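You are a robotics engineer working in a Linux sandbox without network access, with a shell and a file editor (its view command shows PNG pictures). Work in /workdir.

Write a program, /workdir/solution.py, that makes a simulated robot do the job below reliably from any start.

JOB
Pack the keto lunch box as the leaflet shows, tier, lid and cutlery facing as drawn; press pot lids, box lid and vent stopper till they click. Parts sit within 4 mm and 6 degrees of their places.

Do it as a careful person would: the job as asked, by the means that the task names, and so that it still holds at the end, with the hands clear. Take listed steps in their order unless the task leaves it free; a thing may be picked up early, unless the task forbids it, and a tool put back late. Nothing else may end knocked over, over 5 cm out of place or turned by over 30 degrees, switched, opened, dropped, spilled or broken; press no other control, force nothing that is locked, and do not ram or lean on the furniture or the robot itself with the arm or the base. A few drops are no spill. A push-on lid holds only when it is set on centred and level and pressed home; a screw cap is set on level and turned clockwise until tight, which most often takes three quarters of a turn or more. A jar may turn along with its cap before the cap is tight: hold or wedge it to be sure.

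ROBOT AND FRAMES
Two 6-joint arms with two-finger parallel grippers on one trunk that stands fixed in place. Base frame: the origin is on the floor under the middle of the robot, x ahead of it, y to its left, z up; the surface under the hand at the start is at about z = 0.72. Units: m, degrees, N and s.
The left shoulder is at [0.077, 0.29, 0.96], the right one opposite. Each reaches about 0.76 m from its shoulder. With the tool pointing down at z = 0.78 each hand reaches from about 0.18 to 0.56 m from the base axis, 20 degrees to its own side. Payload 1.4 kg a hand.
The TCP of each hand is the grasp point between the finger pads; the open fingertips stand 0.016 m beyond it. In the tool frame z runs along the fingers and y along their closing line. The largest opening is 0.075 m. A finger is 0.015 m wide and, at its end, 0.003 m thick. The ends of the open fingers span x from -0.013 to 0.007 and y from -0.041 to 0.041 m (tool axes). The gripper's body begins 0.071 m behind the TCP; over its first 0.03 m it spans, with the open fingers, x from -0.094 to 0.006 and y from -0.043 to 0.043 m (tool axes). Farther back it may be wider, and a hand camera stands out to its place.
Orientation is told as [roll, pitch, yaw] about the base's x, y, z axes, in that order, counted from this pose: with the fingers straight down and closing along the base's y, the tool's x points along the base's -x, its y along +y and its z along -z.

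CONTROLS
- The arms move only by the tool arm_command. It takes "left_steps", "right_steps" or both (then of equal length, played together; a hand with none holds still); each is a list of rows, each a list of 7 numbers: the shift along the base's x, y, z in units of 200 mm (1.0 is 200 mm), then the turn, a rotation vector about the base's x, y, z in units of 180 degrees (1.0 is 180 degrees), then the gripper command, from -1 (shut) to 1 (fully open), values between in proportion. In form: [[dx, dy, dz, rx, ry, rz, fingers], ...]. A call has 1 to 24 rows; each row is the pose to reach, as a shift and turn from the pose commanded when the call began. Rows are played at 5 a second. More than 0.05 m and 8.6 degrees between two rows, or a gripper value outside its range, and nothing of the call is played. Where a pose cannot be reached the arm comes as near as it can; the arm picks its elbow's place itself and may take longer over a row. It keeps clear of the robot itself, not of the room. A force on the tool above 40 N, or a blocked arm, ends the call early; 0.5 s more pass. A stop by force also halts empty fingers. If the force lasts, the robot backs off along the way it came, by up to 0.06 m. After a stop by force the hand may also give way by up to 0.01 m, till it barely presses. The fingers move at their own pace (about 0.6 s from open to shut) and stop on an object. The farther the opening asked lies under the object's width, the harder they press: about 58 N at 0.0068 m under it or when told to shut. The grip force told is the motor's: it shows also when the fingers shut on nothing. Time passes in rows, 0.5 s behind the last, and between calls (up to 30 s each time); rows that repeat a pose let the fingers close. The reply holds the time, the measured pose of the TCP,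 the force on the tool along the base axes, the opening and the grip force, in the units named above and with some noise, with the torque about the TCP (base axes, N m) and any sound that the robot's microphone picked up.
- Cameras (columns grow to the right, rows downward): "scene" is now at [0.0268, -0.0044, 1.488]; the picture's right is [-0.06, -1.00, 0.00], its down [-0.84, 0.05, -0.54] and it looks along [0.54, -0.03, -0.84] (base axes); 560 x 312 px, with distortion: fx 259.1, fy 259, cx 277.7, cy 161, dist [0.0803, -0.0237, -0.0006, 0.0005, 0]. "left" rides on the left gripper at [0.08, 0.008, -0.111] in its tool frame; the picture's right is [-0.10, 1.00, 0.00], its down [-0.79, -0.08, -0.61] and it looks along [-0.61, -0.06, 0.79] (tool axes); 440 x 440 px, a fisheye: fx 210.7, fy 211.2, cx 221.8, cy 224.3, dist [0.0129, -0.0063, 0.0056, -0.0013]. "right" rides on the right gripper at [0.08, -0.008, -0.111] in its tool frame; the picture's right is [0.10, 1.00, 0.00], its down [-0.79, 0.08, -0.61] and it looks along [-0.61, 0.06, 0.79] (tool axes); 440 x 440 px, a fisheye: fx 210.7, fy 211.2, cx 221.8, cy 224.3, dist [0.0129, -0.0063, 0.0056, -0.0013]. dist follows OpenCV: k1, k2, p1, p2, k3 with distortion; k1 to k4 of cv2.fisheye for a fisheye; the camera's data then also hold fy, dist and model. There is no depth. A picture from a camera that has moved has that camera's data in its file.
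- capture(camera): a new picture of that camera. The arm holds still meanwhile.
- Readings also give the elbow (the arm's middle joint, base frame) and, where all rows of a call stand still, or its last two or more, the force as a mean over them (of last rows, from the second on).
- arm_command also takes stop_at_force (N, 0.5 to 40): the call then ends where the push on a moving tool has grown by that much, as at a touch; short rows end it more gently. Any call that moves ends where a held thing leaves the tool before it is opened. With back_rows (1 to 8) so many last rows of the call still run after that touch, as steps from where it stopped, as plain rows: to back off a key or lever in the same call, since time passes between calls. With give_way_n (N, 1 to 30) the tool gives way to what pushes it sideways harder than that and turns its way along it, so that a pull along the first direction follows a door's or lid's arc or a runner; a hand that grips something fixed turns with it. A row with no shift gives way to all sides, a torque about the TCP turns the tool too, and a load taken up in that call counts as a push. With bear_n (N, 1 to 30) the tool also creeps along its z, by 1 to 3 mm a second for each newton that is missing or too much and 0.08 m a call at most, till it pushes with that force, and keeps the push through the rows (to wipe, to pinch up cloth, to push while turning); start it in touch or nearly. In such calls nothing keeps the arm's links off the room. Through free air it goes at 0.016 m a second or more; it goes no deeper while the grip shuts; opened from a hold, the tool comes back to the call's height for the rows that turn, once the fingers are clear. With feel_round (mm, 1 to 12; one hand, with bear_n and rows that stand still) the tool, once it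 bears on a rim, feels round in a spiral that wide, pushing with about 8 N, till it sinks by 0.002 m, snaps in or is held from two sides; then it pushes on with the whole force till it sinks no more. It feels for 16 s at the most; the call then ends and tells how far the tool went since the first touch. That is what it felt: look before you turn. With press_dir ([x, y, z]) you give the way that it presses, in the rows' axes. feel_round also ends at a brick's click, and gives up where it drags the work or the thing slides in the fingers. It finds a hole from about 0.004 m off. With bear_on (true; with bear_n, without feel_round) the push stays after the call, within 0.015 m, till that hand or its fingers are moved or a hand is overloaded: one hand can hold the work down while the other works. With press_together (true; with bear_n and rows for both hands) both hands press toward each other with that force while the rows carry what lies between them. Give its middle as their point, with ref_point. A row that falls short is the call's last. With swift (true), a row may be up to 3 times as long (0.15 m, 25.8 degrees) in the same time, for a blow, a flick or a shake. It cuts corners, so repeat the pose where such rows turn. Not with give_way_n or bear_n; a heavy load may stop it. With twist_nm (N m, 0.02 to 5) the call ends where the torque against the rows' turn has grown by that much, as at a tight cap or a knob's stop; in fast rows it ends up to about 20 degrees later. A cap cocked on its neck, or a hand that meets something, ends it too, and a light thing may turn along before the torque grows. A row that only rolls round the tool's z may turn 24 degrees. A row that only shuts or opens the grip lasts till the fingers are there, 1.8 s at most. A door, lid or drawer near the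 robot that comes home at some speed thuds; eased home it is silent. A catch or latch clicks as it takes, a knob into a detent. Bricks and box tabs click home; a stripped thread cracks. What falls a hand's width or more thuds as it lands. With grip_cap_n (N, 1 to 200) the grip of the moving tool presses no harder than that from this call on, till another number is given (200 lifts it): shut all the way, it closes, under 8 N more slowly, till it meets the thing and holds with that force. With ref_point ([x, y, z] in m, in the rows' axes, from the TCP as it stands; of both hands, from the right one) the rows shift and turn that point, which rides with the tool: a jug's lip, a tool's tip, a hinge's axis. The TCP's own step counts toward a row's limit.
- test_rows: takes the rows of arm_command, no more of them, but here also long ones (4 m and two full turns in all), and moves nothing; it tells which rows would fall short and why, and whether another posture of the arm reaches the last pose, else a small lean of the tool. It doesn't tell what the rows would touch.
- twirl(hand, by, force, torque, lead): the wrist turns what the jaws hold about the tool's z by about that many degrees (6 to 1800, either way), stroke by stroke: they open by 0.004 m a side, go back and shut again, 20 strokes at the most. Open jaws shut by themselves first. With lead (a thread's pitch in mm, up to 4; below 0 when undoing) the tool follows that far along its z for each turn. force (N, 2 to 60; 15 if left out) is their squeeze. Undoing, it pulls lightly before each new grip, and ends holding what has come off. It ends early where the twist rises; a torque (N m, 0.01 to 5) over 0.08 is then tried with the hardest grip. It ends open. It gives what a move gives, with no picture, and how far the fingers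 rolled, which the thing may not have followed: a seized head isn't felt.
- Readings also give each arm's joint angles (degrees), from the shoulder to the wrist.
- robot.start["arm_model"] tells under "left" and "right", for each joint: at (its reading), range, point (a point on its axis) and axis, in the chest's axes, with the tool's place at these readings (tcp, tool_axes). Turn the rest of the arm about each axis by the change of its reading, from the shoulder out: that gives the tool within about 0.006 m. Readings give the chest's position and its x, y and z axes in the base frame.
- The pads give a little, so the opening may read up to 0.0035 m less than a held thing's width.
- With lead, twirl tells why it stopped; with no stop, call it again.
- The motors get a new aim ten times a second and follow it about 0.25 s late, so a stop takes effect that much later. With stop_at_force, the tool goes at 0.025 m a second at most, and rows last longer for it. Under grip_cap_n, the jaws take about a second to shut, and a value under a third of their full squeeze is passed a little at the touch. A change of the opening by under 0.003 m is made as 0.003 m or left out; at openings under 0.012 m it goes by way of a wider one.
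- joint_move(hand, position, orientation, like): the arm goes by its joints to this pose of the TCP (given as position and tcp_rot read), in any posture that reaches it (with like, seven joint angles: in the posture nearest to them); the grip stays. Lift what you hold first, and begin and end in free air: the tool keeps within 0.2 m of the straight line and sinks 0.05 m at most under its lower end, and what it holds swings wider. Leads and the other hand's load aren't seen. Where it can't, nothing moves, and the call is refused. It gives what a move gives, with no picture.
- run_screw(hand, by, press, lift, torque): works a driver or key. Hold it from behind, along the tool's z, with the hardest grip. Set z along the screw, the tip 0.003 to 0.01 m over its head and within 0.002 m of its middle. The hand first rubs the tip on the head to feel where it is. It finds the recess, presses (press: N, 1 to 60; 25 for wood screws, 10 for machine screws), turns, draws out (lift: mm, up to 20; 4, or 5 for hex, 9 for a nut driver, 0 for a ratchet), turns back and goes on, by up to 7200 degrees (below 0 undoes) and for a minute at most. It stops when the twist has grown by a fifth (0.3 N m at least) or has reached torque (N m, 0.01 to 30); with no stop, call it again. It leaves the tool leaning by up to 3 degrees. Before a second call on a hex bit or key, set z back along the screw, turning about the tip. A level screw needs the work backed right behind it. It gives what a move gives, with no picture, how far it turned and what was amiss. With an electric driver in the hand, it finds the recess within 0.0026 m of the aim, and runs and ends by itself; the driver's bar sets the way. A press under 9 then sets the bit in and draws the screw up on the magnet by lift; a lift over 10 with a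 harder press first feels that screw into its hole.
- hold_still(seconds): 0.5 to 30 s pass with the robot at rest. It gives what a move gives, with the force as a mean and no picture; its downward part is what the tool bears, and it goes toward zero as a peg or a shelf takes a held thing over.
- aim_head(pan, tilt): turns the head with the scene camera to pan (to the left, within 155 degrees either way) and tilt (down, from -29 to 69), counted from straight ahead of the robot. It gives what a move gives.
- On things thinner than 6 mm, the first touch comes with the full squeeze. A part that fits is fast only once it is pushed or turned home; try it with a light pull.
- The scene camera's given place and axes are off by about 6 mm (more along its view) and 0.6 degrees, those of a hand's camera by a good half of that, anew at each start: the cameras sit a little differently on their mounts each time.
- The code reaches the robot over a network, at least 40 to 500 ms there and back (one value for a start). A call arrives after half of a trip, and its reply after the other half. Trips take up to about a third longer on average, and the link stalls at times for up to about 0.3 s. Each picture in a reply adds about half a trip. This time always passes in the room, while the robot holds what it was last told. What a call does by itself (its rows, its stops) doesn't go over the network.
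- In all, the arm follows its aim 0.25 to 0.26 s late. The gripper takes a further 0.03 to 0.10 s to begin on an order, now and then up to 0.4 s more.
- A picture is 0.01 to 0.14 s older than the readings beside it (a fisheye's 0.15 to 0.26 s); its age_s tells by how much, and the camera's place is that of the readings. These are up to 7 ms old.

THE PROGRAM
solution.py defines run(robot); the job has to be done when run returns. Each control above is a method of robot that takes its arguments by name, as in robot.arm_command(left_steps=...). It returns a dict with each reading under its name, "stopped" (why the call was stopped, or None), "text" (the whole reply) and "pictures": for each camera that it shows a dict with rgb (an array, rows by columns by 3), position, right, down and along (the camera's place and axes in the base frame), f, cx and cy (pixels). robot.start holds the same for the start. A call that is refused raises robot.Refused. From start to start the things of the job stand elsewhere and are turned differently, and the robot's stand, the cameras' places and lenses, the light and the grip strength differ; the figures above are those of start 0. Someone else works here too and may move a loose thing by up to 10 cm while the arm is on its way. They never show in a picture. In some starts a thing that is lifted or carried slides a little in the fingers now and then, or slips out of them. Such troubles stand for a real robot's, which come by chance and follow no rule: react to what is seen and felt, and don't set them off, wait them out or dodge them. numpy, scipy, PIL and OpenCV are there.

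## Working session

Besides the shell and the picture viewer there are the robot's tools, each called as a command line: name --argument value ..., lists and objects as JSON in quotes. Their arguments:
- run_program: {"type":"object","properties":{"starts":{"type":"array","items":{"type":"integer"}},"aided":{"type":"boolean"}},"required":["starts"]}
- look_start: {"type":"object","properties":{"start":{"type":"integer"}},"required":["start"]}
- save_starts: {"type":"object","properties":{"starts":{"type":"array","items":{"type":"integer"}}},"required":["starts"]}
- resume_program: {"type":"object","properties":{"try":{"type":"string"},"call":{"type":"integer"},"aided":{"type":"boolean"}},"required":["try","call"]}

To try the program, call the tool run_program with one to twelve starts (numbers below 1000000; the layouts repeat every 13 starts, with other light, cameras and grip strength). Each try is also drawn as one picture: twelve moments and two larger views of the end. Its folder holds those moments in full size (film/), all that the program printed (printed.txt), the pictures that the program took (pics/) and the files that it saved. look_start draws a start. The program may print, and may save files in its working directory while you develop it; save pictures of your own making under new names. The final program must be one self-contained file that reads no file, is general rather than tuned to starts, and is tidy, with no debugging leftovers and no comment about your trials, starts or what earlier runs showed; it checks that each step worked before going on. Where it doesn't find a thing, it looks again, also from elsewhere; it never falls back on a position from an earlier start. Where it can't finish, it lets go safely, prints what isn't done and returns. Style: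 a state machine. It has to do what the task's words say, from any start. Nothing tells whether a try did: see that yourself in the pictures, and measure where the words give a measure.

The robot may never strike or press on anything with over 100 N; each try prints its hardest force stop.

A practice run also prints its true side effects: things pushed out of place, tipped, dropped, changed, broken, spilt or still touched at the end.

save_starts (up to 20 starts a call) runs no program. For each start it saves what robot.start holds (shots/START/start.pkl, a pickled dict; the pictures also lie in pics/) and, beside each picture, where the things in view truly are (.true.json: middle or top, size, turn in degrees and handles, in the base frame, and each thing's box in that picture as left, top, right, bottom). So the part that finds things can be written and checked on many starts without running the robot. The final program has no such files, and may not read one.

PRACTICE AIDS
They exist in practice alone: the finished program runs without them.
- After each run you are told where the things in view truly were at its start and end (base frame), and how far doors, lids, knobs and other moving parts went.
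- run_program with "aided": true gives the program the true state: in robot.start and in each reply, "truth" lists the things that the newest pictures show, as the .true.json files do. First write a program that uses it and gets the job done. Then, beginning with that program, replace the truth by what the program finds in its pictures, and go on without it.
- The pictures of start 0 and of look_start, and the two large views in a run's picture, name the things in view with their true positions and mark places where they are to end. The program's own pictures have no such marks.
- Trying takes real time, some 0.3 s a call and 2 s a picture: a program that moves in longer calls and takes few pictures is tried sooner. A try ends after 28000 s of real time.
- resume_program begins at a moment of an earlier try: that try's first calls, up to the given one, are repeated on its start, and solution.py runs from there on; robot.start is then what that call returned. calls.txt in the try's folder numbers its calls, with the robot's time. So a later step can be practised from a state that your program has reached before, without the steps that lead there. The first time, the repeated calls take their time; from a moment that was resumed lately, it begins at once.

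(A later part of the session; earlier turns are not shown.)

```bash
cd /workdir && cat src/40_picture.py src/50_belief.py
```

```text
# ---------------------------------------------------------------- pictures

class Picture:
    def __init__(self, data, light=1.0):
        self.fisheye = data["model"] == "fisheye"
        self.focal = np.array([data["f"], data["fy"]], float)
        self.centre = np.array([data["cx"], data["cy"]], float)
        self.dist = np.array(data["dist"], float)
        u, _, v = np.linalg.svd(np.array([data["right"], data["down"], data["along"]]).T)
        self.camera = pose(data["position"], u @ v)
        self.rgb = np.asarray(data["rgb"], np.float32) / np.float32(light)

    def project(self, points):
        """Pixels of points given in the camera's frame."""
        k = self.dist
        if self.fisheye:
            r = np.hypot(points[..., 0], points[..., 1])[..., None] + 1e-12
            t = np.arctan2(r, points[..., 2:]).clip(max=1.4)
            flat = points[..., :2] / r * t * (1 + t**2 * (k[0] + t**2 * (k[1] + t**2 * (k[2] + t**2 * k[3]))))
        else:
            flat = (points[..., :2] / points[..., 2:].clip(min=1e-3)).clip(-1.6, 1.6)
            r2 = dot(flat, flat)[..., None]
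            flat = (flat * (1 + r2 * (k[0] + r2 * (k[1] + r2 * k[4])) + 2 * (flat @ k[[3, 2]])[..., None])
                    + r2 * k[[3, 2]])
        return flat * self.focal + self.centre

    def slopes(self, points):
        pixels = self.project(points)
        return pixels, np.stack([self.project(points + 1e-5 * axis) - pixels for axis in (X, Y, Z)], -1) * 1e5

    def shows(self, pixels):
        """Whether pixels lie in the picture and, in a hand's picture, off the gripper's body."""
        inside = ((pixels > 3) & (pixels < np.array(self.rgb.shape[1::-1]) - 4)).all(-1)
        if self.fisheye:
            inside &= (norm(pixels - 220) < 222) & (pixels[..., 1] < 400)
            inside &= (pixels[..., 1] < 280) | (abs(pixels[..., 0] - 222) > 130)
        return inside

    def sample(self, pixels):
        pixels = pixels.astype(np.float32)
        return cv2.remap(self.rgb, pixels[..., 0], pixels[..., 1], cv2.INTER_CUBIC,
                         borderMode=cv2.BORDER_REPLICATE).clip(0)

    def table_light(self):
        """How bright the table is, beside its usual brightness."""
        points = apply(inv(self.camera), np.mgrid[0.25:0.7:60j, -0.6:0.55:150j, TABLE:TABLE:1j].reshape(3, -1).T)
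        pixels = self.project(points)
        rgb = self.sample(pixels[None, self.shows(pixels) & (points[:, 2] > 0)])
        return np.percentile(rgb.max(-1)[norm(tones(rgb, COLOURS["wood"])[..., :2]) < 2.5], 70) / 185

    def edges_near(self, rim, shaded, reach):
        """The five offsets along each of a rim's normals that look most like the edge of a thing of that colour,
        with scores. In the hand's shade any edge counts a little."""
        offsets = np.arange(-reach - 3, reach + 3.1, 0.5)
        lines = rim.pixel[:, None] + offsets[:, None] * rim.normal[:, None]
        aside = (rim.normal[:, ::-1] * [1, -1])[:, None]
        rgb = (self.sample(lines - 1.2 * aside) + self.sample(lines) + self.sample(lines + 1.2 * aside)) / 3
        step = norm(rgb[:, 7:-5] + rgb[:, 8:-4] - rgb[:, 5:-7] - rgb[:, 4:-8]) / 3
        bright = rgb.sum(-1) + 3
        contrast = step / (0.02 * bright[:, 6:-6] + 4)
        unlike = norm(tones(rgb, rim.colour[:, None]))
        within, beyond = unlike[:, 2:-10], unlike[:, 10:-2]
        own = 1 / (1 + (within / 3) ** 4)
        lit = bright[:, 8:-4] > bright[:, 4:-8]
        gate = np.where(rim.inner[:, None], 0.5 * lit * own / (1 + (beyond / 3) ** 4),
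                        own * (0.1 + np.clip((beyond - within) / 1.5, -0.1, 0.9)))
        gate = np.maximum(gate, 0.25 * (shaded & ~rim.inner)[:, None])
        a, b, c = step[:, :-2], step[:, 1:-1], step[:, 2:]
        score = ((b >= a) & (b > c)) * (gate * contrast**2 / (0.25 + contrast**2))[:, 1:-1]
        bleed = 0.5 * (bright[:, 3:-11] - bright[:, 11:-3]) / (bright[:, 3:-11] + bright[:, 11:-3])
        bleed -= 0.13 * ~rim.inner[:, None]
        place = offsets[7:-7] + 0.25 * ((c - a) / (2 * b - a - c + 1e-6)).clip(-1, 1) - bleed
        best = np.argsort(-score, axis=1)[:, :5]
        return np.take_along_axis(place, best, 1), np.take_along_axis(score, best, 1)

    def outlines(self, shapes, placings, wanted):
        """The unhidden edge points of the wanted shapes, which stand at the given poses in the camera's frame,
        and how each moves in the picture as its shape moves."""
        rows = []
        for i in wanted:
            T = placings[i]
            point, tangent, out, colour, inner, shows = shapes[i].contour(inv(T)[:3, 3])
            seen = apply(T, point)
            keep = np.flatnonzero(shows & self.shows(self.project(seen)) & (seen[:, 2] > 0.02))
            pixels, slopes = self.slopes(seen[keep])
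            slopes = slopes @ T[:3, :3]
            normal = unit(np.einsum("nij,nj->ni", slopes, tangent[keep])[:, ::-1] * [1, -1])
            gain = np.einsum("ni,nij->nj", normal, slopes)
            side = np.where(dot(gain, out[keep]) < 0, -1, 1)[:, None]
            probe = seen[keep] - 2 * MM * unit(seen[keep]) + 0.7 * MM * out[keep] @ T[:3, :3].T
            rows.append((np.full(len(keep), i), keep, probe, pixels, normal * side, colour[keep], inner[keep],
                         side * np.c_[gain, np.cross(point[keep], gain)]))
        columns = [np.concatenate(column) for column in zip(*rows)]
        free = np.ones(len(columns[0]), bool)
        for i, (shape, T) in enumerate(zip(shapes, placings)):
            margin = np.where(i in wanted, -0.3 * MM, 2 * MM)
            free[free] = ~shape.hides(inv(T)[:3, 3], apply(inv(T), columns[2][free]), margin)
        names = "owner", "number", "point", "pixel", "normal", "colour", "inner", "gain"
        return SimpleNamespace(**{name: column[free] for name, column in zip(names, columns)})

    def search(self, eye, shape, floor, area):
        """Scores and poses, best first, at which an upright shape's outline parts its colour from other colours."""
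        step = np.clip(shape.reach / 12, 2.5 * MM, 10 * MM)
        spots = np.mgrid[area[0]:area[1]:step, area[2]:area[3]:step].reshape(2, -1).T
        spots = np.c_[spots, np.full(len(spots), floor)]
        seen = apply(inv(eye), spots + shape.middle[2] * Z)
        pixels = self.project(seen)
        keep = self.shows(pixels) & (seen[:, 2] > 0.05) & (norm(seen) < (0.4 if shape.small else 2))
        if not keep.any():
            return []
        spots, pixels, seen = spots[keep], pixels[keep], seen[keep]
        tone = tones(cv2.GaussianBlur(self.rgb, (3, 3), 0.5), shape.colour).astype(np.float32)
        width = np.median(shape.high - shape.low) * self.focal[0] / np.median(norm(seen))
        cover = cv2.blur((norm(tone) < 3.5).astype(np.float32), (int(width) + 2,) * 2)
        keep = cover[tuple(pixels[:, ::-1].astype(int).T)] > 0.1 + 3 * shape.reach
        spots, pixels = spots[keep], pixels[keep]
        tiles = np.floor(spots[:, :2] / 0.08) @ [1000, 1]
        turns = max(1, int(shape.period * DEG * shape.reach / (2 * step)))
        best, yaws = np.zeros(len(spots)), np.zeros(len(spots))
        for tile in np.unique(tiles):
            members = np.flatnonzero(tiles == tile)
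            for yaw in np.arange(turns) * shape.period / turns:
                T = inv(eye) @ pose(spots[members].mean(0), yaw=yaw)
                rim = self.outlines([shape], [T], [0])
                keep = ~rim.inner & (rim.colour == shape.colour).all(1)
                keep &= ~shape.hides(inv(T)[:3, 3], apply(inv(T), 3 * rim.point), -0.3 * MM)
                keep = np.flatnonzero(keep)[::max(1, keep.sum() // 40)]
                if len(keep) < 8:
                    continue
                inset = max(1.4, 0.7 * step * self.focal[0] / norm(T[:3, 3])) * rim.normal[keep]
                at = pixels[members, None] + rim.pixel[keep] - self.project(apply(T, shape.middle[2] * Z))
                inside, outside = (cv2.remap(tone, (at + k * inset).astype(np.float32), None, cv2.INTER_LINEAR)
                                   for k in (-1, 1.3))
                own = np.median(inside, 1)[:, None]
                parted = np.clip((norm(outside - own) - norm(inside - own)) / 2, -0.3, 1) * (norm(inside) < 4.5)
                score = parted.mean(1) / (1 + (norm(own[:, 0]) / 5) ** 2)
                yaws[members[score > best[members]]] = yaw
                best[members] = np.maximum(best[members], score)
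        found = []
        while len(found) < 8 and len(best) and best.max() > 0.2:
            i = best.argmax()
            found.append((best[i], pose(spots[i], yaw=yaws[i])))
            best[norm(spots - spots[i]) < 0.03] = 0
        return found
# ---------------------------------------------------------------- belief

PINCH = np.array([2, 0, 10]) * MM  # the point between the fingertips, in the tool's frame
COMPASS = np.array([np.cos(np.arange(8) * np.pi / 8), np.sin(np.arange(8) * np.pi / 8)])


class Frame:
    """An uncertain pose that rides on another frame, or on the room."""

    def __init__(self, belief, parent, local, sigmas):
        self.belief, self.parent, self.local = belief, parent, local
        self.index = slice(len(belief.cov), len(belief.cov) + len(sigmas))
        belief.cov = block_diag(belief.cov, np.diag(np.square(sigmas)))
        belief.frames.append(self)

    @property
    def pose(self):
        return self.parent.pose @ self.local if self.parent else self.local

    @property
    def position(self):
        return self.pose[:3, 3]

    def rides(self, other):
        return self is other or (self.parent is not None and self.parent.rides(other))

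    def jacobian(self):
        J = self.parent.jacobian() if self.parent else np.zeros((6, len(self.belief.cov)))
        J[:, self.index] = adjoint(self.pose)
        return J

    def jacobian_from(self, other):
        return adjoint(inv(self.pose)) @ (self.jacobian() - (other.jacobian() if other else 0))

    def doubt(self, other=None):
        """Standard deviations of this pose as seen from another frame."""
        J = self.jacobian_from(other)
        return np.sqrt(dot(J @ self.belief.cov, J).clip(0))

    def correct(self, step):
        self.local = self.local @ twist(step)

    def loosen(self, variance):
        self.belief.cov[self.index, self.index] += variance

    def forget(self, keep=0.0):
        self.belief.cov[self.index] *= keep
        self.belief.cov[:, self.index] *= keep

    def put(self, parent, local, sigmas):
        self.parent, self.local = parent, local
        self.forget()
        self.loosen(np.diag(np.square(sigmas)))

    def assume(self, local, sigmas, about=np.eye(4)):
        """Takes in that the frame's pose on its parent is about this one; the sigmas count at the pose `about`."""
        back, weight = adjoint(inv(about)), np.diag(np.square(1 / sigmas))
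        miss = back @ untwist(inv(self.local) @ local)
        self.belief.update(back @ self.jacobian_from(self.parent), weight, weight @ miss)

    def hang(self, parent):
        """Lets the frame ride on another from now on."""
        change = np.eye(len(self.belief.cov))
        change[self.index] = self.jacobian_from(parent)
        self.belief.cov = change @ self.belief.cov @ change.T
        self.parent, self.local = parent, inv(parent.pose) @ self.pose if parent else self.pose


class Thing(Frame):
    def __init__(self, belief, name, shape):
        super().__init__(belief, None, np.eye(4), np.zeros(6))
        self.name, self.shape = name, shape
        self.known, self.packed, self.held, self.strikes = False, False, False, 0
        self.shown = 0  # its outline's points in the last picture
        self.match = 0.0  # the share of them that fitted, on its worst sides
        self.support = 0.0  # how many of all its edge points fitted
        self.freedom = self.loose()  # how it may move by itself

    @property
    def seen(self):
        return self.shown >= 10 and self.match > 0.35

    def variance(self, flat, height=0.0, tilt=0.0, yaw=0.0):
        """The variance of a move about the thing's middle, given in millimetres and degrees."""
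        turns = np.array([1, 1, self.shape.period > 0]) * min(1, 0.08 / self.shape.reach)
        root = adjoint(pose(self.shape.middle)) * spread(flat, height, tilt, yaw) * np.r_[1, 1, 1, turns]
        return root @ root.T

    def loose(self):
        """The variance of a move on a level top, or in a rack."""
        return self.variance(4, 0.3, 0.2, 3) + np.diag(np.r_[0, 0, 0, 3 * DEG * (self.name == "divider"), 0, 0] ** 2)

    def lift(self, place):
        """How high the highest point of the thing's foot stands over a place."""
        foot = self.shape.corners * [1, 1, 0]
        return (apply(self.pose, foot)[:, 2] - apply(place, foot)[:, 2]).max()

    def error(self, place):
        """How far the thing is off a place on its parent, as a share of the 4 mm and 6 degrees allowed."""
        off = inv(place) @ self.local
        turn = wrap(yaw_of(off), self.shape.period) if self.shape.period else 0
        shift = norm(apply(off, self.shape.middle) - self.shape.middle)
        return max(shift / (4 * MM), np.hypot(tilt_of(off), turn) / 6)

    def levelled(self, point):
        """The thing's pose, set upright about one of its points."""
        return pose(apply(self.pose, point), yaw=yaw_of(self.pose)) @ pose(-point)

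    def settle(self, height):
        """Takes in that the thing, once let go, has most likely come to rest level at that height."""
        level = pose([*apply(self.local, self.shape.middle[2] / 2 * Z)[:2], height], yaw=yaw_of(self.local))
        drop = untwist(inv(level) @ self.local)
        self.local = level
        self.loosen(self.variance(0.8, 0.5, 0.7, 0.7) + np.outer(drop, drop) / 4)
        self.freedom = self.variance(3, 2.5, 4, 3)

    def clamp(self, arm, grasp):
        """Takes in that the fingers have centred the thing, which can now slip only along their pads."""
        across = grasp[:3, 1]
        pinch = pose(apply(grasp, PINCH), np.array([np.cross(across, Z), across, Z]).T)
        free, keyed = 1e3, self.shape.period > 0
        self.hang(arm)
        self.loosen(self.variance(0.7, 0.2, 0.5, 2))
        root = adjoint(pinch) * [0, 3 * MM, 0, 4 * DEG * keyed, 0, 4 * DEG * keyed]
        self.loosen(root @ root.T)
        self.assume(inv(grasp), np.array([free, 0.4 * MM, free, 0.6 * DEG, free, 0.4 * DEG if keyed else free]), pinch)
        root = adjoint(pinch) * [3 * MM, 0.3 * MM, 3 * MM, 0.4 * DEG, 4 * DEG, 0.4 * DEG]
        self.held, self.freedom = True, root @ root.T

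    def unclamp(self, base):
        self.hang(base)
        self.held, self.freedom = False, self.loose()


class Belief:
    """One Gaussian over the errors of all frames."""

    def __init__(self):
        self.frames, self.cov = [], np.zeros((0, 0))

    def gain(self, slopes, weight):
        shared = self.cov @ slopes.T
        return shared @ np.linalg.inv(np.eye(len(weight)) + weight @ slopes @ shared)

    def update(self, slopes, weight, pull):
        """Takes in a measurement of `slopes @ errors`, given in information form."""
        gain = self.gain(slopes, weight)
        for frame in self.frames:
            frame.correct(gain[frame.index] @ pull)
        self.cov = self.cov - gain @ weight @ (slopes @ self.cov)
        self.cov = (self.cov + self.cov.T) / 2

    def fit(self, picture, camera, things, blockers):
        """Fits the things to the picture's edges, from coarse to fine. Gives what the edges tell about their poses
        in the camera's frame, the edges' mean log likelihood, and how unlikely those poses were."""
        shapes = [thing.shape for thing in things + blockers]
        believed = [inv(camera.pose) @ thing.pose for thing in things + blockers]
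        slopes = np.vstack([thing.jacobian_from(camera) for thing in things])
        blur = np.concatenate([spread(1.5, 2.5, 1, 1) * (0.05 + norm(T[:3, 3])) for T in believed[:len(things)]])
        prior = slopes @ self.cov @ slopes.T + np.diag(blur**2)
        change = np.zeros((len(things), 6))
        for thing in things:
            thing.shown, thing.match, thing.support = 0, 0.0, 0.0
        for widths in ((1.4, 1.0, 0.7, 0.5), (0.4, 0.28, 0.2), (0.1, 0.05, 0.0)):
            placings = [T @ twist(d) for T, d in zip(believed, change)] + believed[len(things):]
            rim = picture.outlines(shapes, placings, range(len(things)))
            if len(rim.owner) < 10:
                return None
            gain = np.zeros((len(rim.owner), len(things), 6))
            gain[np.arange(len(gain)), rim.owner] = rim.gain
            gain = gain.reshape(len(gain), -1)
            doubt = np.sqrt(dot(gain @ prior, gain))
            reach = int(np.clip(2.5 * widths[0] * np.percentile(doubt, 98) + 3, 4, 30))
            places, scores = picture.edges_near(rim, np.array([thing.held for thing in things])[rim.owner], reach)
            places = places + (gain @ change.ravel())[:, None]
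            for width in np.repeat(widths, 2):
                sigma = np.hypot(width * doubt, 0.9)
                bell = np.exp(-0.5 * ((places - (gain @ change.ravel())[:, None]) / sigma[:, None]) ** 2)
                near = scores * bell
                share = near.sum(1) / (near.sum(1) + 0.08)
                weighted = gain.T * (0.6 * share / sigma**2)
                weight, pull = weighted @ gain, weighted @ (dot(near, places) / (near.sum(1) + 1e-9))
                change = np.linalg.solve(np.eye(len(pull)) + prior @ weight, prior @ pull).reshape(-1, 6)
        for i, thing in enumerate(things):
            own = (rim.owner == i) & ~rim.inner
            thing.shown, thing.support = own.sum(), share[rim.owner == i].sum()
            facing = (rim.normal[own] @ COMPASS) ** 4
            thing.match = ((share[own] @ facing + 2 * share[own].sum() / max(1, own.sum())) / (facing.sum(0) + 2)).min()
        trusted = np.repeat([thing.seen for thing in things], 6)
        weight = weight * np.outer(trusted, trusted)
        soften = np.linalg.inv(np.eye(len(weight)) + weight * blur**2)
        likeness = np.log(0.1 + (bell * scores / (scores + 0.08)).max(1)).mean()
        surprise = (change.ravel() @ np.linalg.solve(prior, change.ravel())
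                    + np.linalg.slogdet(np.eye(len(weight)) + prior @ soften @ weight)[1]) / 2
        return SimpleNamespace(slopes=slopes, weight=soften @ weight, pull=soften @ (pull * trusted), rim=rim,
                               likeness=likeness, surprise=surprise, share=share, change=change.ravel())

    def observe(self, picture, camera, things, blockers):
        """Corrects all frames by the things that fit the picture."""
        fit = things and self.fit(picture, camera, things, blockers)
        if fit:
            self.update(fit.slopes, fit.weight, fit.pull)
```

```bash
cd /workdir && cat src/60_arm.py src/65_steps.py src/70_eyes.py
```

```text
# ---------------------------------------------------------------- arms

def hand_points(width, spare=0.0):
    """Points on the fingers, as they open from a width by so much more, and on the gripper's body and camera."""
    fingers = []
    for z in np.arange(16, -71, -3.0):
        thick = np.interp(-z, [-16, 13, 50], [2.5, 7, 22.5]) + spare / MM / 2
        far = np.interp(-z, [-16, -10, 28, 44, 55], [-6, -11, -49, -70, -95])
        fingers += [(x, side * (width / MM / 2 + y), z) for x in np.linspace(far, 7, 6) for side in (-1, 1)
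                    for y in (0, thick)]
    body = [(x, y, z) for x in range(-94, 7, 10) for y in range(-50, 51, 10) for z in (-71, -100)]
    body += [(x, y, z) for x in (58, 80, 102) for y in (-28, -14, 0, 14, 28) for z in (-92, -115, -140)]
    return np.array(fingers) * MM, np.array(body) * MM


class Stopped(Exception):
    """A move ended early."""


class Arm(Frame):
    """An arm whose pose is the true one of its tool: the readings, corrected by what the pictures have shown."""
    STAND, OFFSET, LASH, SAG, WOBBLE = (slice(6 * i, 6 * i + 6) for i in range(5))
    WOBBLES = np.array([0.12, 0.06, 0.06, 0.08, 0.1, 0.1]) * DEG
    BIAS = spread(15, 25, 8, 4)
    FRICTION = np.array([0.9, 1.3, -1.25, 1.25, 1.15, 1.0]) * DEG
    STIFFNESS = np.array([77, 77, 77, 10, 10, 10])

    def __init__(self, belief, robot, side):
        sigmas = np.r_[spread(4, 4, 0.8, 0.1), np.array([0.7, 1, 1, 1.2, 1.8, 1.5]) * DEG,
                       np.array([0.15, 0.04, 0.04, 0.04, 0.1, 0.05]) * DEG,
                       np.array([0, 0.1, 0.1, 0.3, 0.3, 0.1]) * DEG, self.WOBBLES]
        super().__init__(belief, None, np.eye(4), sigmas)
        self.robot, self.side, self.errors = robot, side, np.zeros(30)
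        start, model = robot.start, robot.start["arm_model"][side]
        chest = pose(start["chest position"], np.transpose(start["chest axes"]))
        self.real = norm(np.array(model["axis"])) > 0.5
        self.axes = unit(np.array(model["axis"])[self.real]) @ chest[:3, :3].T
        self.sense = np.sign(self.axes[0, 2])  # which way the first and the last joint count
        self.pivots = apply(chest, model["point"])[self.real]
        self.rest = np.radians(model["at"])[self.real]
        self.limits = np.radians(model["range"])[self.real] + np.array([7, -7]) * DEG
        self.limits[2, 0] = 42 * DEG  # a straighter elbow makes friction read as a great force
        self.rest_pose = chest @ pose(model["tcp"], Rotation.from_matrix(np.transpose(model["tool_axes"])).as_matrix())
        self.joints = self.wanted = self.ordered = self.rest
        self.bias = np.zeros(6)  # how far a command has to lie from where the tool is to come to rest
        self.opening, self.clicks = 0.075, 0
        self.mount = inv(self.read_pose(start)) @ Picture(start["pictures"][side]).camera
        self.camera = Frame(belief, self, self.mount, spread(3.5, 3.5, 0.3, 0.3))
        self.fingers = [Thing(belief, "finger", finger_shape(sign)) for sign in (-1, 1)]
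        self.note(start)
        self.stay()

    def forward(self, joints):
        """The tool's pose at these joint angles, and the joints' twists."""
        T, twists = np.eye(4), np.zeros((6, 6))
        for j, (axis, pivot) in enumerate(zip(self.axes, self.pivots)):
            twists[:3, j], twists[3:, j] = apply(T, pivot), T[:3, :3] @ axis
            R = rot(axis * (joints[j] - self.rest[j]))
            T = T @ pose(pivot - R @ pivot, R)
        twists[:3] = np.cross(twists[:3].T, twists[3:].T).T
        return T @ self.rest_pose, twists

    def inverse(self, goal, joints, excess=3 * DEG):
        """The joint angles near the given ones that come nearest to a pose, and how far they fall short."""
        scale, limits = np.array([1, 1, 1, 0.4, 0.4, 0.4]), self.limits + [-excess, excess]
        for _ in range(25):
            T, twists = self.forward(joints)
            miss = scale * np.r_[goal[:3, 3] - T[:3, 3], rotvec(goal @ inv(T))]
            J = scale[:, None] * (adjoint(pose(-T[:3, 3])) @ twists)
            step = J.T @ np.linalg.solve(J @ J.T + (1e-6 + 0.02 * norm(miss)) * np.eye(6), miss)
            before, joints = joints, np.clip(joints + step / max(1, abs(step).max() / 0.5), *limits.T)
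            if abs(joints - before).max() < 1e-4:
                break
        return joints, norm(miss)

    def posture(self, goal):
        """Joint angles for a true pose of the tool, or None where it is out of reach."""
        way = goal[:3, 3] - 0.19 * goal[:3, 2] - self.pivots[0]
        heading = np.arctan2(way[1], way[0])
        roll = wrap(heading / DEG - np.arctan2(-goal[0, 1], goal[1, 1]) / DEG) * DEG
        guess = self.sense * heading, 0.5, 1.4, 1.0, 1.57, self.sense * roll
        joints, miss = self.solve(goal, np.clip(guess, *self.limits.T), 0)
        return joints if miss < 0.3 * MM else None

    def solve(self, goal, joints, excess=3 * DEG):
        offset = self.errors[self.OFFSET] + self.errors[self.WOBBLE]
        joints, miss = self.inverse(inv(self.stand()) @ goal, joints + offset, excess)
        return joints - offset - self.errors[self.SAG] * self.torques(joints), miss

    def torques(self, joints):
        T, twists = self.forward(joints)
        return twists.T @ np.r_[-12 * Z, np.cross(apply(T, [-0.03, 0, -0.13]), -12 * Z)]

    def stand(self):
        return pose(self.pivots[0]) @ twist(self.errors[self.STAND]) @ pose(-self.pivots[0])

    def correct(self, step):
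        self.errors = self.errors + step
        self.factors = np.array([np.ones(6), np.tanh((self.ordered - self.joints) / 0.003),
                                 self.torques(self.joints), np.ones(6)])
        T, self.twists = self.forward(self.joints + (self.errors[6:].reshape(4, 6) * self.factors).sum(0))
        self.local = self.stand() @ T

    def jacobian(self):
        J = np.zeros((6, len(self.belief.cov)))
        J[:, self.index] = np.hstack([adjoint(pose(self.pivots[0]))] + [self.twists * f for f in self.factors])
        return J

    def read_pose(self, reply):
        turn = Rotation.from_euler("xyz", reply[self.side + "_tcp_rot"], degrees=True).as_matrix()
        return pose(reply[self.side + "_position"], turn @ tool(0))

    def note(self, reply):
        """Takes in the readings of a reply."""
        self.reply = reply
        self.width, self.squeeze = reply[self.side + "_gripper_width"], reply[self.side + "_finger_force"]
        for finger, sign in zip(self.fingers, (-1, 1)):
            finger.put(self, pose(sign * self.width / 2 * Y), np.zeros(6))
        self.arrive(self.read_pose(reply), np.radians(reply[self.side + "_joint angles"])[self.real])

    def arrive(self, read, near):
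        before, (self.joints, _) = self.joints, self.inverse(read, near, 1)
        keep = np.exp(-np.sqrt(abs(self.joints - before).max() / (15 * DEG)))
        wobble = np.arange(self.index.start, self.index.stop)[self.WOBBLE]
        self.belief.cov[wobble] *= keep
        self.belief.cov[:, wobble] *= keep
        self.belief.cov[wobble, wobble] += (1 - keep**2) * self.WOBBLES**2
        self.errors[self.WOBBLE] *= keep
        self.correct(0)

    def play(self, path, **options):
        """Commands the joint angles of a path, one row each."""
        for first in range(0, len(path), 24):
            aims = [self.forward(joints)[0] for joints in path[first:first + 24]]
            aims = [pose(T[:3, 3] + self.bias[:3], rot(self.bias[3:]) @ T[:3, :3]) for T in aims]
            rows = [[*(T[:3, 3] - self.aim[:3, 3]) / 0.2, *rotvec(T @ inv(self.aim)) / np.pi,
                     np.clip(self.opening / 0.0375 - 1, -1, 1)] for T in aims]
            reply = self.robot.arm_command(**{self.side + "_steps": np.array(rows).tolist()}, **options)
            short = re.search(r"out of reach.*?row (\d+)", reply["text"])
            last = min(int(short[1]), len(aims)) - 1 if short else len(aims) - 1
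            self.aim, self.wanted = aims[last], path[first + last]
            self.ordered = self.inverse(self.aim, self.wanted, 1)[0]
            self.note(reply)
            self.clicks += "click" in reply["text"] or "snap" in reply["text"]
            if reply["stopped"] and not short:
                self.stay()
            if reply["stopped"] or short:
                raise Stopped

    def stay(self):
        """Takes the pose that the tool has got to for the commanded one."""
        self.aim, self.wanted, self.bias = self.read_pose(self.reply), self.joints, np.zeros(6)

    def route(self, start, end, pace=0.035):
        """Joint angles that lead the tool from one posture to another, round the shoulder and without tipping it."""
        A, B = self.forward(start)[0], self.forward(end)[0]
        a, b = A[:3, 3] - self.pivots[0], B[:3, 3] - self.pivots[0]
        swing = wrap(np.arctan2(b[1], b[0]) - np.arctan2(a[1], a[0]), 2 * np.pi)
        turn, rough = B[:3, :3] @ A[:3, :3].T, self.sense * (end - start) @ [1, 0, 0, 0, 0, -1]
        yaw = rough + wrap(np.arctan2(turn[1, 0] - turn[0, 1], turn[0, 0] + turn[1, 1]) - rough, 2 * np.pi)
        tip = rotvec(rot(-yaw * Z) @ turn)
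        length = max(norm(b - a) / pace, (abs(yaw) + norm(tip)) / (3.2 * pace))
        count, path = int(1.25 * length) + 1, [start]
        for t in np.arange(1, count) / count:
            t -= np.sin(2 * np.pi * t) / 30
            position = self.pivots[0] + rot(t * swing * Z) @ (a + t * (rot(-swing * Z) @ b - a))
            path.append(self.inverse(pose(position, rot(t * yaw * Z) @ rot(t * tip) @ A[:3, :3]), path[-1])[0])
        return self.bridged(path + [end])

    def bridged(self, path):
        """The path behind its first posture, with rows put in where a step is too long for one."""
        rows = []
        for start, end in zip(path, path[1:]):
            step = untwist(inv(self.forward(start)[0]) @ self.forward(end)[0])
            count = int(max(norm(step[:3]) / 0.04, norm(step[3:]) / 0.125, norm(end - start) / 0.17)) + 1
            rows += [start + (end - start) * (i + 1) / count for i in range(count)]
        return rows

    def move(self, *goals, pace=0.035, **options):
        """Goes through true poses of the tool, each drawn toward the shoulder where it lies out of reach."""
        path = [self.wanted]
        for goal in goals:
            inward = unit((self.pivots[0] - goal[:3, 3]) * [1, 1, 0])
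            postures = (self.posture(shifted(goal, far * inward)) for far in np.arange(0, 0.08, 0.008))
            end = next((joints for joints in postures if joints is not None), None)
            path += self.route(path[-1], self.solve(goal, path[-1])[0] if end is None else end, pace)
        self.play(path[1:] + path[-1:], **options)

    def glide(self, goal, rows=3, shake=1.0):
        """Goes a short way under a tremor."""
        start, end = self.wanted, self.solve(goal, self.wanted)[0]
        A, B = self.forward(start)[0], self.forward(end)[0]
        way = untwist(inv(A) @ B)
        rows = max(rows, int(norm(way[:3]) / 0.008), int(norm(way[3:]) / 0.03))
        if rows > 16:
            self.play(self.route(start, self.inverse(A @ twist(way * (1 - 8 / rows)), start)[0], 0.02))
            return self.glide(goal, 8, shake)
        self.shiver([self.inverse(A @ twist(way * (i + 1) / rows), start)[0] for i in range(rows - 1)] + [end], shake)

    def shiver(self, path, shake):
        """Plays a path under a tremor, which frees the joints from their friction and then dies away."""
        tremor = shake * self.FRICTION
        tremor[1] *= np.interp(norm(self.position[:2] - self.pivots[0, :2]), [0.25, 0.6], [1, 1.45])
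        amounts = np.r_[np.interp(np.arange(23), [max(0, len(path) - 8), 22], [1, 0.25]), 0]
        path = list(path) + [path[-1]] * (24 - len(path))
        self.play([joints + (-1) ** i * amounts[i] * tremor for i, joints in enumerate(path)])

    def strain(self, joints, force, point):
        """By how much the soft joints give when the tool pushes with that force at that point."""
        return self.forward(joints)[1].T @ np.r_[force, np.cross(point, force)] / self.STIFFNESS

    def press(self, goal, force, point):
        """Pushes straight down at a point, with the tool held up in that pose by what it touches."""
        joints = self.solve(goal, self.joints)[0]
        end = joints + self.strain(joints, -force * Z, point)
        self.shiver(np.linspace(self.wanted, end, 9)[1:], 0.5)

    def rub(self, goal, force, point, radius):
        """Bears lightly on a point and circles round a pose, so that what the tool holds slips into its seat."""
        joints = self.solve(goal, self.joints)[0]
        strain, path = self.strain(joints, -force * Z, point), []
        for i, size in enumerate(np.interp(np.arange(22), [0, 10, 17, 21], [0.3, 1, 1, 0])):
            aside = radius * size * rot(i * 0.75 * Z)[:, 0]
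            path.append(self.solve(shifted(goal, aside), joints)[0] + strain)
        self.shiver(path, 0.8)

    def ease(self, goal, within, tries=3):
        """Glides to a pose in free air until the tool rests that near it."""
        for _ in range(tries):
            self.glide(goal)
            miss = self.miss(goal)
            off = norm(miss * [1, 1, 0.4, 0.08, 0.08, 0.08])
            self.bias = np.clip(self.bias + miss * (0.85 if off > 5 * MM else 0.5), -self.BIAS, self.BIAS)
            if off < within:
                return

    def miss(self, goal):
        return np.r_[goal[:3, 3] - self.position, rotvec(goal @ inv(self.pose))]

    def relax(self):
        """Takes the push off whatever the tool touches."""
        self.bias = np.zeros(6)
        self.play(self.bridged([self.wanted, self.joints]))

    def open(self, opening):
        self.opening = min(opening, 0.075)
        self.play([self.wanted] * 3)

    def shut(self, force):
        """Shuts the fingers till they hold with that force."""
        self.opening = 0
        for _ in range(5):
            before = self.width
            self.play([self.wanted] * 6, grip_cap_n=force)
            if self.squeeze > 0.7 * min(force, 50) and (force > 20 or abs(self.width - before) < 0.5 * MM):
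                return

    def leeway(self, joints):
        """How far the hand's camera stays off the robot's body at these joint angles."""
        x, y, z = apply(self.forward(joints)[0], self.mount[:3, 3])
        return max(x - 0.19, z - 0.867, abs(y) - 0.45)
# ---------------------------------------------------------------- the leaflet

def grip(height, width, force=200, spots=((0, 0, 0),)):
    """Where the fingertips take a part: their height over its foot, and spots as (x, y, heading of the tool)."""
    return SimpleNamespace(height=height * MM, width=width * MM, force=force, spots=spots)


def step(name, base, at, entry, click=False, tip=0):
    """A part's place on its base. It is aligned `entry` above it, and set down tipped by `tip` where the hand
    needs the room."""
    return SimpleNamespace(name=name, base=base, place=pose(np.array(at) * MM), entry=entry * MM, click=click, tip=tip,
                           thing=None, tries=0)


LONG_WALLS = [(0, y, heading) for y in (-76.5, 76.5) for heading in (0, 180)]
SHORT_WALLS = [(x, 0, heading) for x in (-121.3, 121.3) for heading in (90, 270)]
HANDLE = [(-12, 0, 0), (-12, 0, 180)]
SOFT = 5  # the grip on food, in newtons
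PUSHES = 10, 18, 25, 32
GRIPS = {
    "box": grip(34, 3, spots=LONG_WALLS + SHORT_WALLS), "tier": grip(22, 3, spots=LONG_WALLS),
    "lid": grip(17, 12, spots=[(0, 0, 0), (0, 0, 180)]), "cradle": grip(30, 5),
    "ice pack": grip(13, 50, spots=[(0, 0, 90), (0, -14, 90)]), "pot": grip(28, 44, 12), "egg": grip(25, 43, SOFT),
    "cheese": grip(12, 44, SOFT), "pot lid": grip(8, 49, 32), "divider": grip(42, 3, spots=[(0, 0, 0), (25, 0, 0)]),
    "almond cup": grip(20, 51, SOFT), "olive cup": grip(20, 51, SOFT), "blueberry cup": grip(20, 51, SOFT),
    "stopper": grip(14, 21), "spoon": grip(3.5, 10, 20, HANDLE), "fork": grip(3.5, 10, 20, HANDLE)}
UNSTEADY = "egg", "divider"  # these stand only in a holder
LYING = {"box": 0, "egg": 10, "spoon": 15, "fork": 15}  # millimetres over the table where not on the bare tray


def leaflet():
    """The steps in their order. A base is given by the number of its step; x runs to the right, y to the back."""
    steps = [step("box", None, (0, 0, 0), 15),
             step("cradle", 0, (0, 0, 4), 8), step("ice pack", 0, (80, 0, 4), 9, tip=11),
             step("pot", 0, (-80.1, 35.8, 4), 10), step("pot", 0, (-80.1, -35.8, 4), 10),
             step("egg", 1, (0, 36, 1.5), 10), step("egg", 1, (0, -36, 1.5), 10),
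             step("cheese", 0, (80, 35.5, 22), 7), step("cheese", 0, (80, -35.5, 22), 7),
             step("pot lid", 3, (0, 0, 33), 11, True), step("pot lid", 4, (0, 0, 33), 11, True),
             step("divider", 0, (-39.7, 0, 4), 74), step("divider", 0, (39.7, 0, 4), 74),
             step("tier", 0, (0, 0, 66), 11),
             step("almond cup", 13, (-78, 0, 8.7), 10), step("olive cup", 13, (0, 0, 8.7), 10),
             step("blueberry cup", 13, (78, 0, 8.7), 10),
             step("lid", 13, (0, 0, 42), 12, True),
             step("stopper", 17, (96, 0, 8.3), 12, True),
             step("spoon", 17, (0, 46, 15.6), 13), step("fork", 17, (0, -46, 15.6), 13)]
    for one in steps:
        if one.name == "divider":
            one.place = one.place @ pose(yaw=90)
    return steps
# ---------------------------------------------------------------- seeing

class Bench:
    """The table as the robot knows it: its arms, its cameras and the things of the job."""
    AREA = 0.22, 0.74, -0.66, 0.62

    def __init__(self, robot, names):
        self.robot, self.belief = robot, Belief()
        self.arms = {side: Arm(self.belief, robot, side) for side in ("left", "right")}
        self.things = [Thing(self.belief, name, SHAPES[name])
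                       for name in sorted(names, key=lambda name: -SHAPES[name].reach)]
        self.light = {name: Picture(data).table_light() for name, data in robot.start["pictures"].items()}
        self.head = Frame(self.belief, None, Picture(robot.start["pictures"]["scene"]).camera, spread(6, 9, 0.6, 0.6))
        self.picture = self.camera = None
        self.fingers = []

    @property
    def known(self):
        return [thing for thing in self.things if thing.known]

    def capture(self, arm=None):
        """Takes a picture with an arm's camera, once the arm is at rest, or with the head's."""
        name = arm.side if arm else "scene"
        for _ in range(3):
            self.picture = Picture(self.robot.capture(camera=name)["pictures"][name], self.light[name])
            if not arm:
                break
            before = arm.position
            arm.arrive(self.picture.camera @ inv(arm.mount), arm.joints)
            if norm(arm.position - before) < 1.5 * MM:
                break
        self.camera, self.fingers = (arm.camera, arm.fingers) if arm else (self.head, [])

    def others(self, *things):
        return [thing for thing in self.known + self.fingers if thing not in things]

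    def look(self, arm, *suspects):
        """Takes a picture and corrects the belief by it. The suspects may have moved since they were last seen,
        with whatever rides on them."""
        self.capture(arm)
        steady = [thing for thing in self.known if not any(map(thing.rides, suspects))]
        if arm and arm.opening > 0.07:
            steady += self.fingers
        self.belief.observe(self.picture, self.camera, steady, self.others(*steady))
        for thing in steady:
            self.review(thing)
        for i, thing in enumerate(suspects):
            self.follow(thing, [other for other in self.known
                                if other.rides(thing) and not any(map(other.rides, suspects[i + 1:]))])

    def review(self, thing):
        """Forgets a loose thing that twice hasn't been where it should."""
        if thing.seen:
            thing.strikes = 0
        elif thing.shown > 25 and thing.match < 0.15 and norm(thing.position - self.camera.position) < 0.4:
            thing.strikes += 1
            thing.known &= thing.strikes < 2 or thing.parent is not None or thing.packed

    def follow(self, thing, group):
        """Takes a thing to have moved only where that makes its group fit the picture clearly better."""
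        best, slack, count = -np.inf, 0, 0
        for times in (0, 0.4, 1, 3):
            thing.loosen(times**2 * thing.freedom)
            fit = self.belief.fit(self.picture, self.camera, group, self.others(*group))
            sunk = fit and self.belief.gain(fit.slopes, fit.weight)[thing.index][2] @ fit.pull < -2 * MM
            thing.loosen(-times**2 * thing.freedom)
            if fit and any(other.seen for other in group) and (thing.held or not (times and sunk)):
                count = count or len(fit.rim.owner)
                evidence = 0.6 * count * fit.likeness - fit.surprise - 2.5 * np.sqrt(times) - 1.5 * (times > 0)
                if evidence > best:
                    best, slack = evidence, times**2
        thing.loosen(slack * thing.freedom)
        fit = self.belief.fit(self.picture, self.camera, group, self.others(*group))
        if fit and (slack or not thing.held):
            self.belief.update(fit.slopes, fit.weight, fit.pull)

    def explained(self, thing, T):
        """Whether a known thing stands in that place, or one of like colour covers it in the picture."""
        middle, eye = apply(T, thing.shape.middle)[None], self.camera.position
        for other in self.known:
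            back = inv(other.pose)
            if other.shape.gap(apply(back, middle)) < 8 * MM:
                return True
            alike = other.shape.colour[:2] @ thing.shape.colour[:2] > 0.9 or other.name == "tier"
            if alike and other.shape.hides(apply(back, eye), apply(back, 2 * middle - eye))[0]:
                return True
        return False

    def candidates(self, thing, area, height):
        """Qualities and poses at which an unknown thing fits the last picture, standing as on its tray to within
        `height` millimetres."""
        doubt = spread(3 + 40 * thing.shape.reach, height, 0.2, 4 * (thing.shape.period > 0))
        if thing.name == "divider":
            doubt[3] = 3 * DEG
        floor, found = TABLE + LYING.get(thing.name, 8) * MM, []
        for score, T in self.picture.search(self.camera.pose, thing.shape, floor, area):
            if score > 0.35 and not self.explained(thing, T):
                thing.put(None, T, doubt)
                self.belief.fit(self.picture, self.camera, [thing], self.others(thing))
                if thing.seen and thing.match > 0.45:
                    found.append((score + thing.match + 4 * thing.shape.reach, thing.name, T, doubt))
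        return found

    def find(self, area=AREA, height=0.3):
        """Seeks the unknown things in the last picture: the large ones first, lest a bit of one pass for a small one,
        and the small ones, which look alike, from near by and in rivalry."""
        missing = {thing.name: thing for thing in self.things if not thing.known}
        groups = [[thing] for thing in missing.values() if not thing.shape.small]
        groups.append([thing for thing in missing.values() if thing.shape.small])
        for group in groups:
            options = [option for thing in group for option in self.candidates(thing, area, height)]
            for _, name, T, doubt in sorted(options, key=lambda option: -option[0]):
                thing = next((thing for thing in self.things if thing.name == name and not thing.known), None)
                if thing and not self.explained(thing, T):
                    thing.put(None, T, doubt)
                    self.belief.observe(self.picture, self.camera, [thing], self.others(thing))
                    thing.known, thing.strikes = True, 1
                    self.face(thing)

    def face(self, thing):
        """Tells the two ends of a thing apart by what fits the last picture better."""
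        if thing.shape.period < 360:
            return
        local, supports = thing.local, []
        for turn in (0, 180):
            thing.local = local @ pose(yaw=turn)
            self.belief.fit(self.picture, self.camera, [thing], self.others(thing))
            supports.append(thing.support)
        thing.local = local
        if supports[1] > supports[0] + 4:
            thing.put(thing.parent, local @ pose(yaw=180), spread(3, 0.5, 0.2, 1))
        self.belief.observe(self.picture, self.camera, [thing], self.others(thing))

    def room(self, points, but=()):
        """How far the points stay off the known things."""
        gaps = [0.05]
        for thing in self.known:
            local = apply(inv(thing.pose), points)
            near = norm(local - thing.shape.middle) < thing.shape.reach + 0.03
            if near.any() and thing not in but:
                gaps.append(thing.shape.gap(local[near]))
        return min(gaps)

    def top(self, but=None):
        """The height of the tallest thing."""
        return max([TABLE + 0.07] + [apply(thing.pose, thing.shape.corners)[:, 2].max()
                                     for thing in self.known if thing is not but])

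    def free_spot(self, thing, wish):
        """The pose nearest to a wished place at which a thing, facing the robot, keeps off the others' trays."""
        spots = sorted(np.mgrid[-0.08:0.001:0.004, -0.06:0.061:0.02].reshape(2, -1).T, key=lambda s: norm(s * [1, 0.5]))
        spots = [pose([*(wish + shift), TABLE], yaw=-90) for shift in spots]
        feet = [apply(other.pose, other.shape.edges[:, :3]) for other in self.known if other is not thing]
        feet = np.vstack(feet + [Z])
        reach = (thing.shape.high - thing.shape.low)[:2] / 2 + 0.022
        return next((T for T in spots if (abs(apply(inv(T), feet)[:, :2]) > reach).any(1).all()), spots[-1])
```

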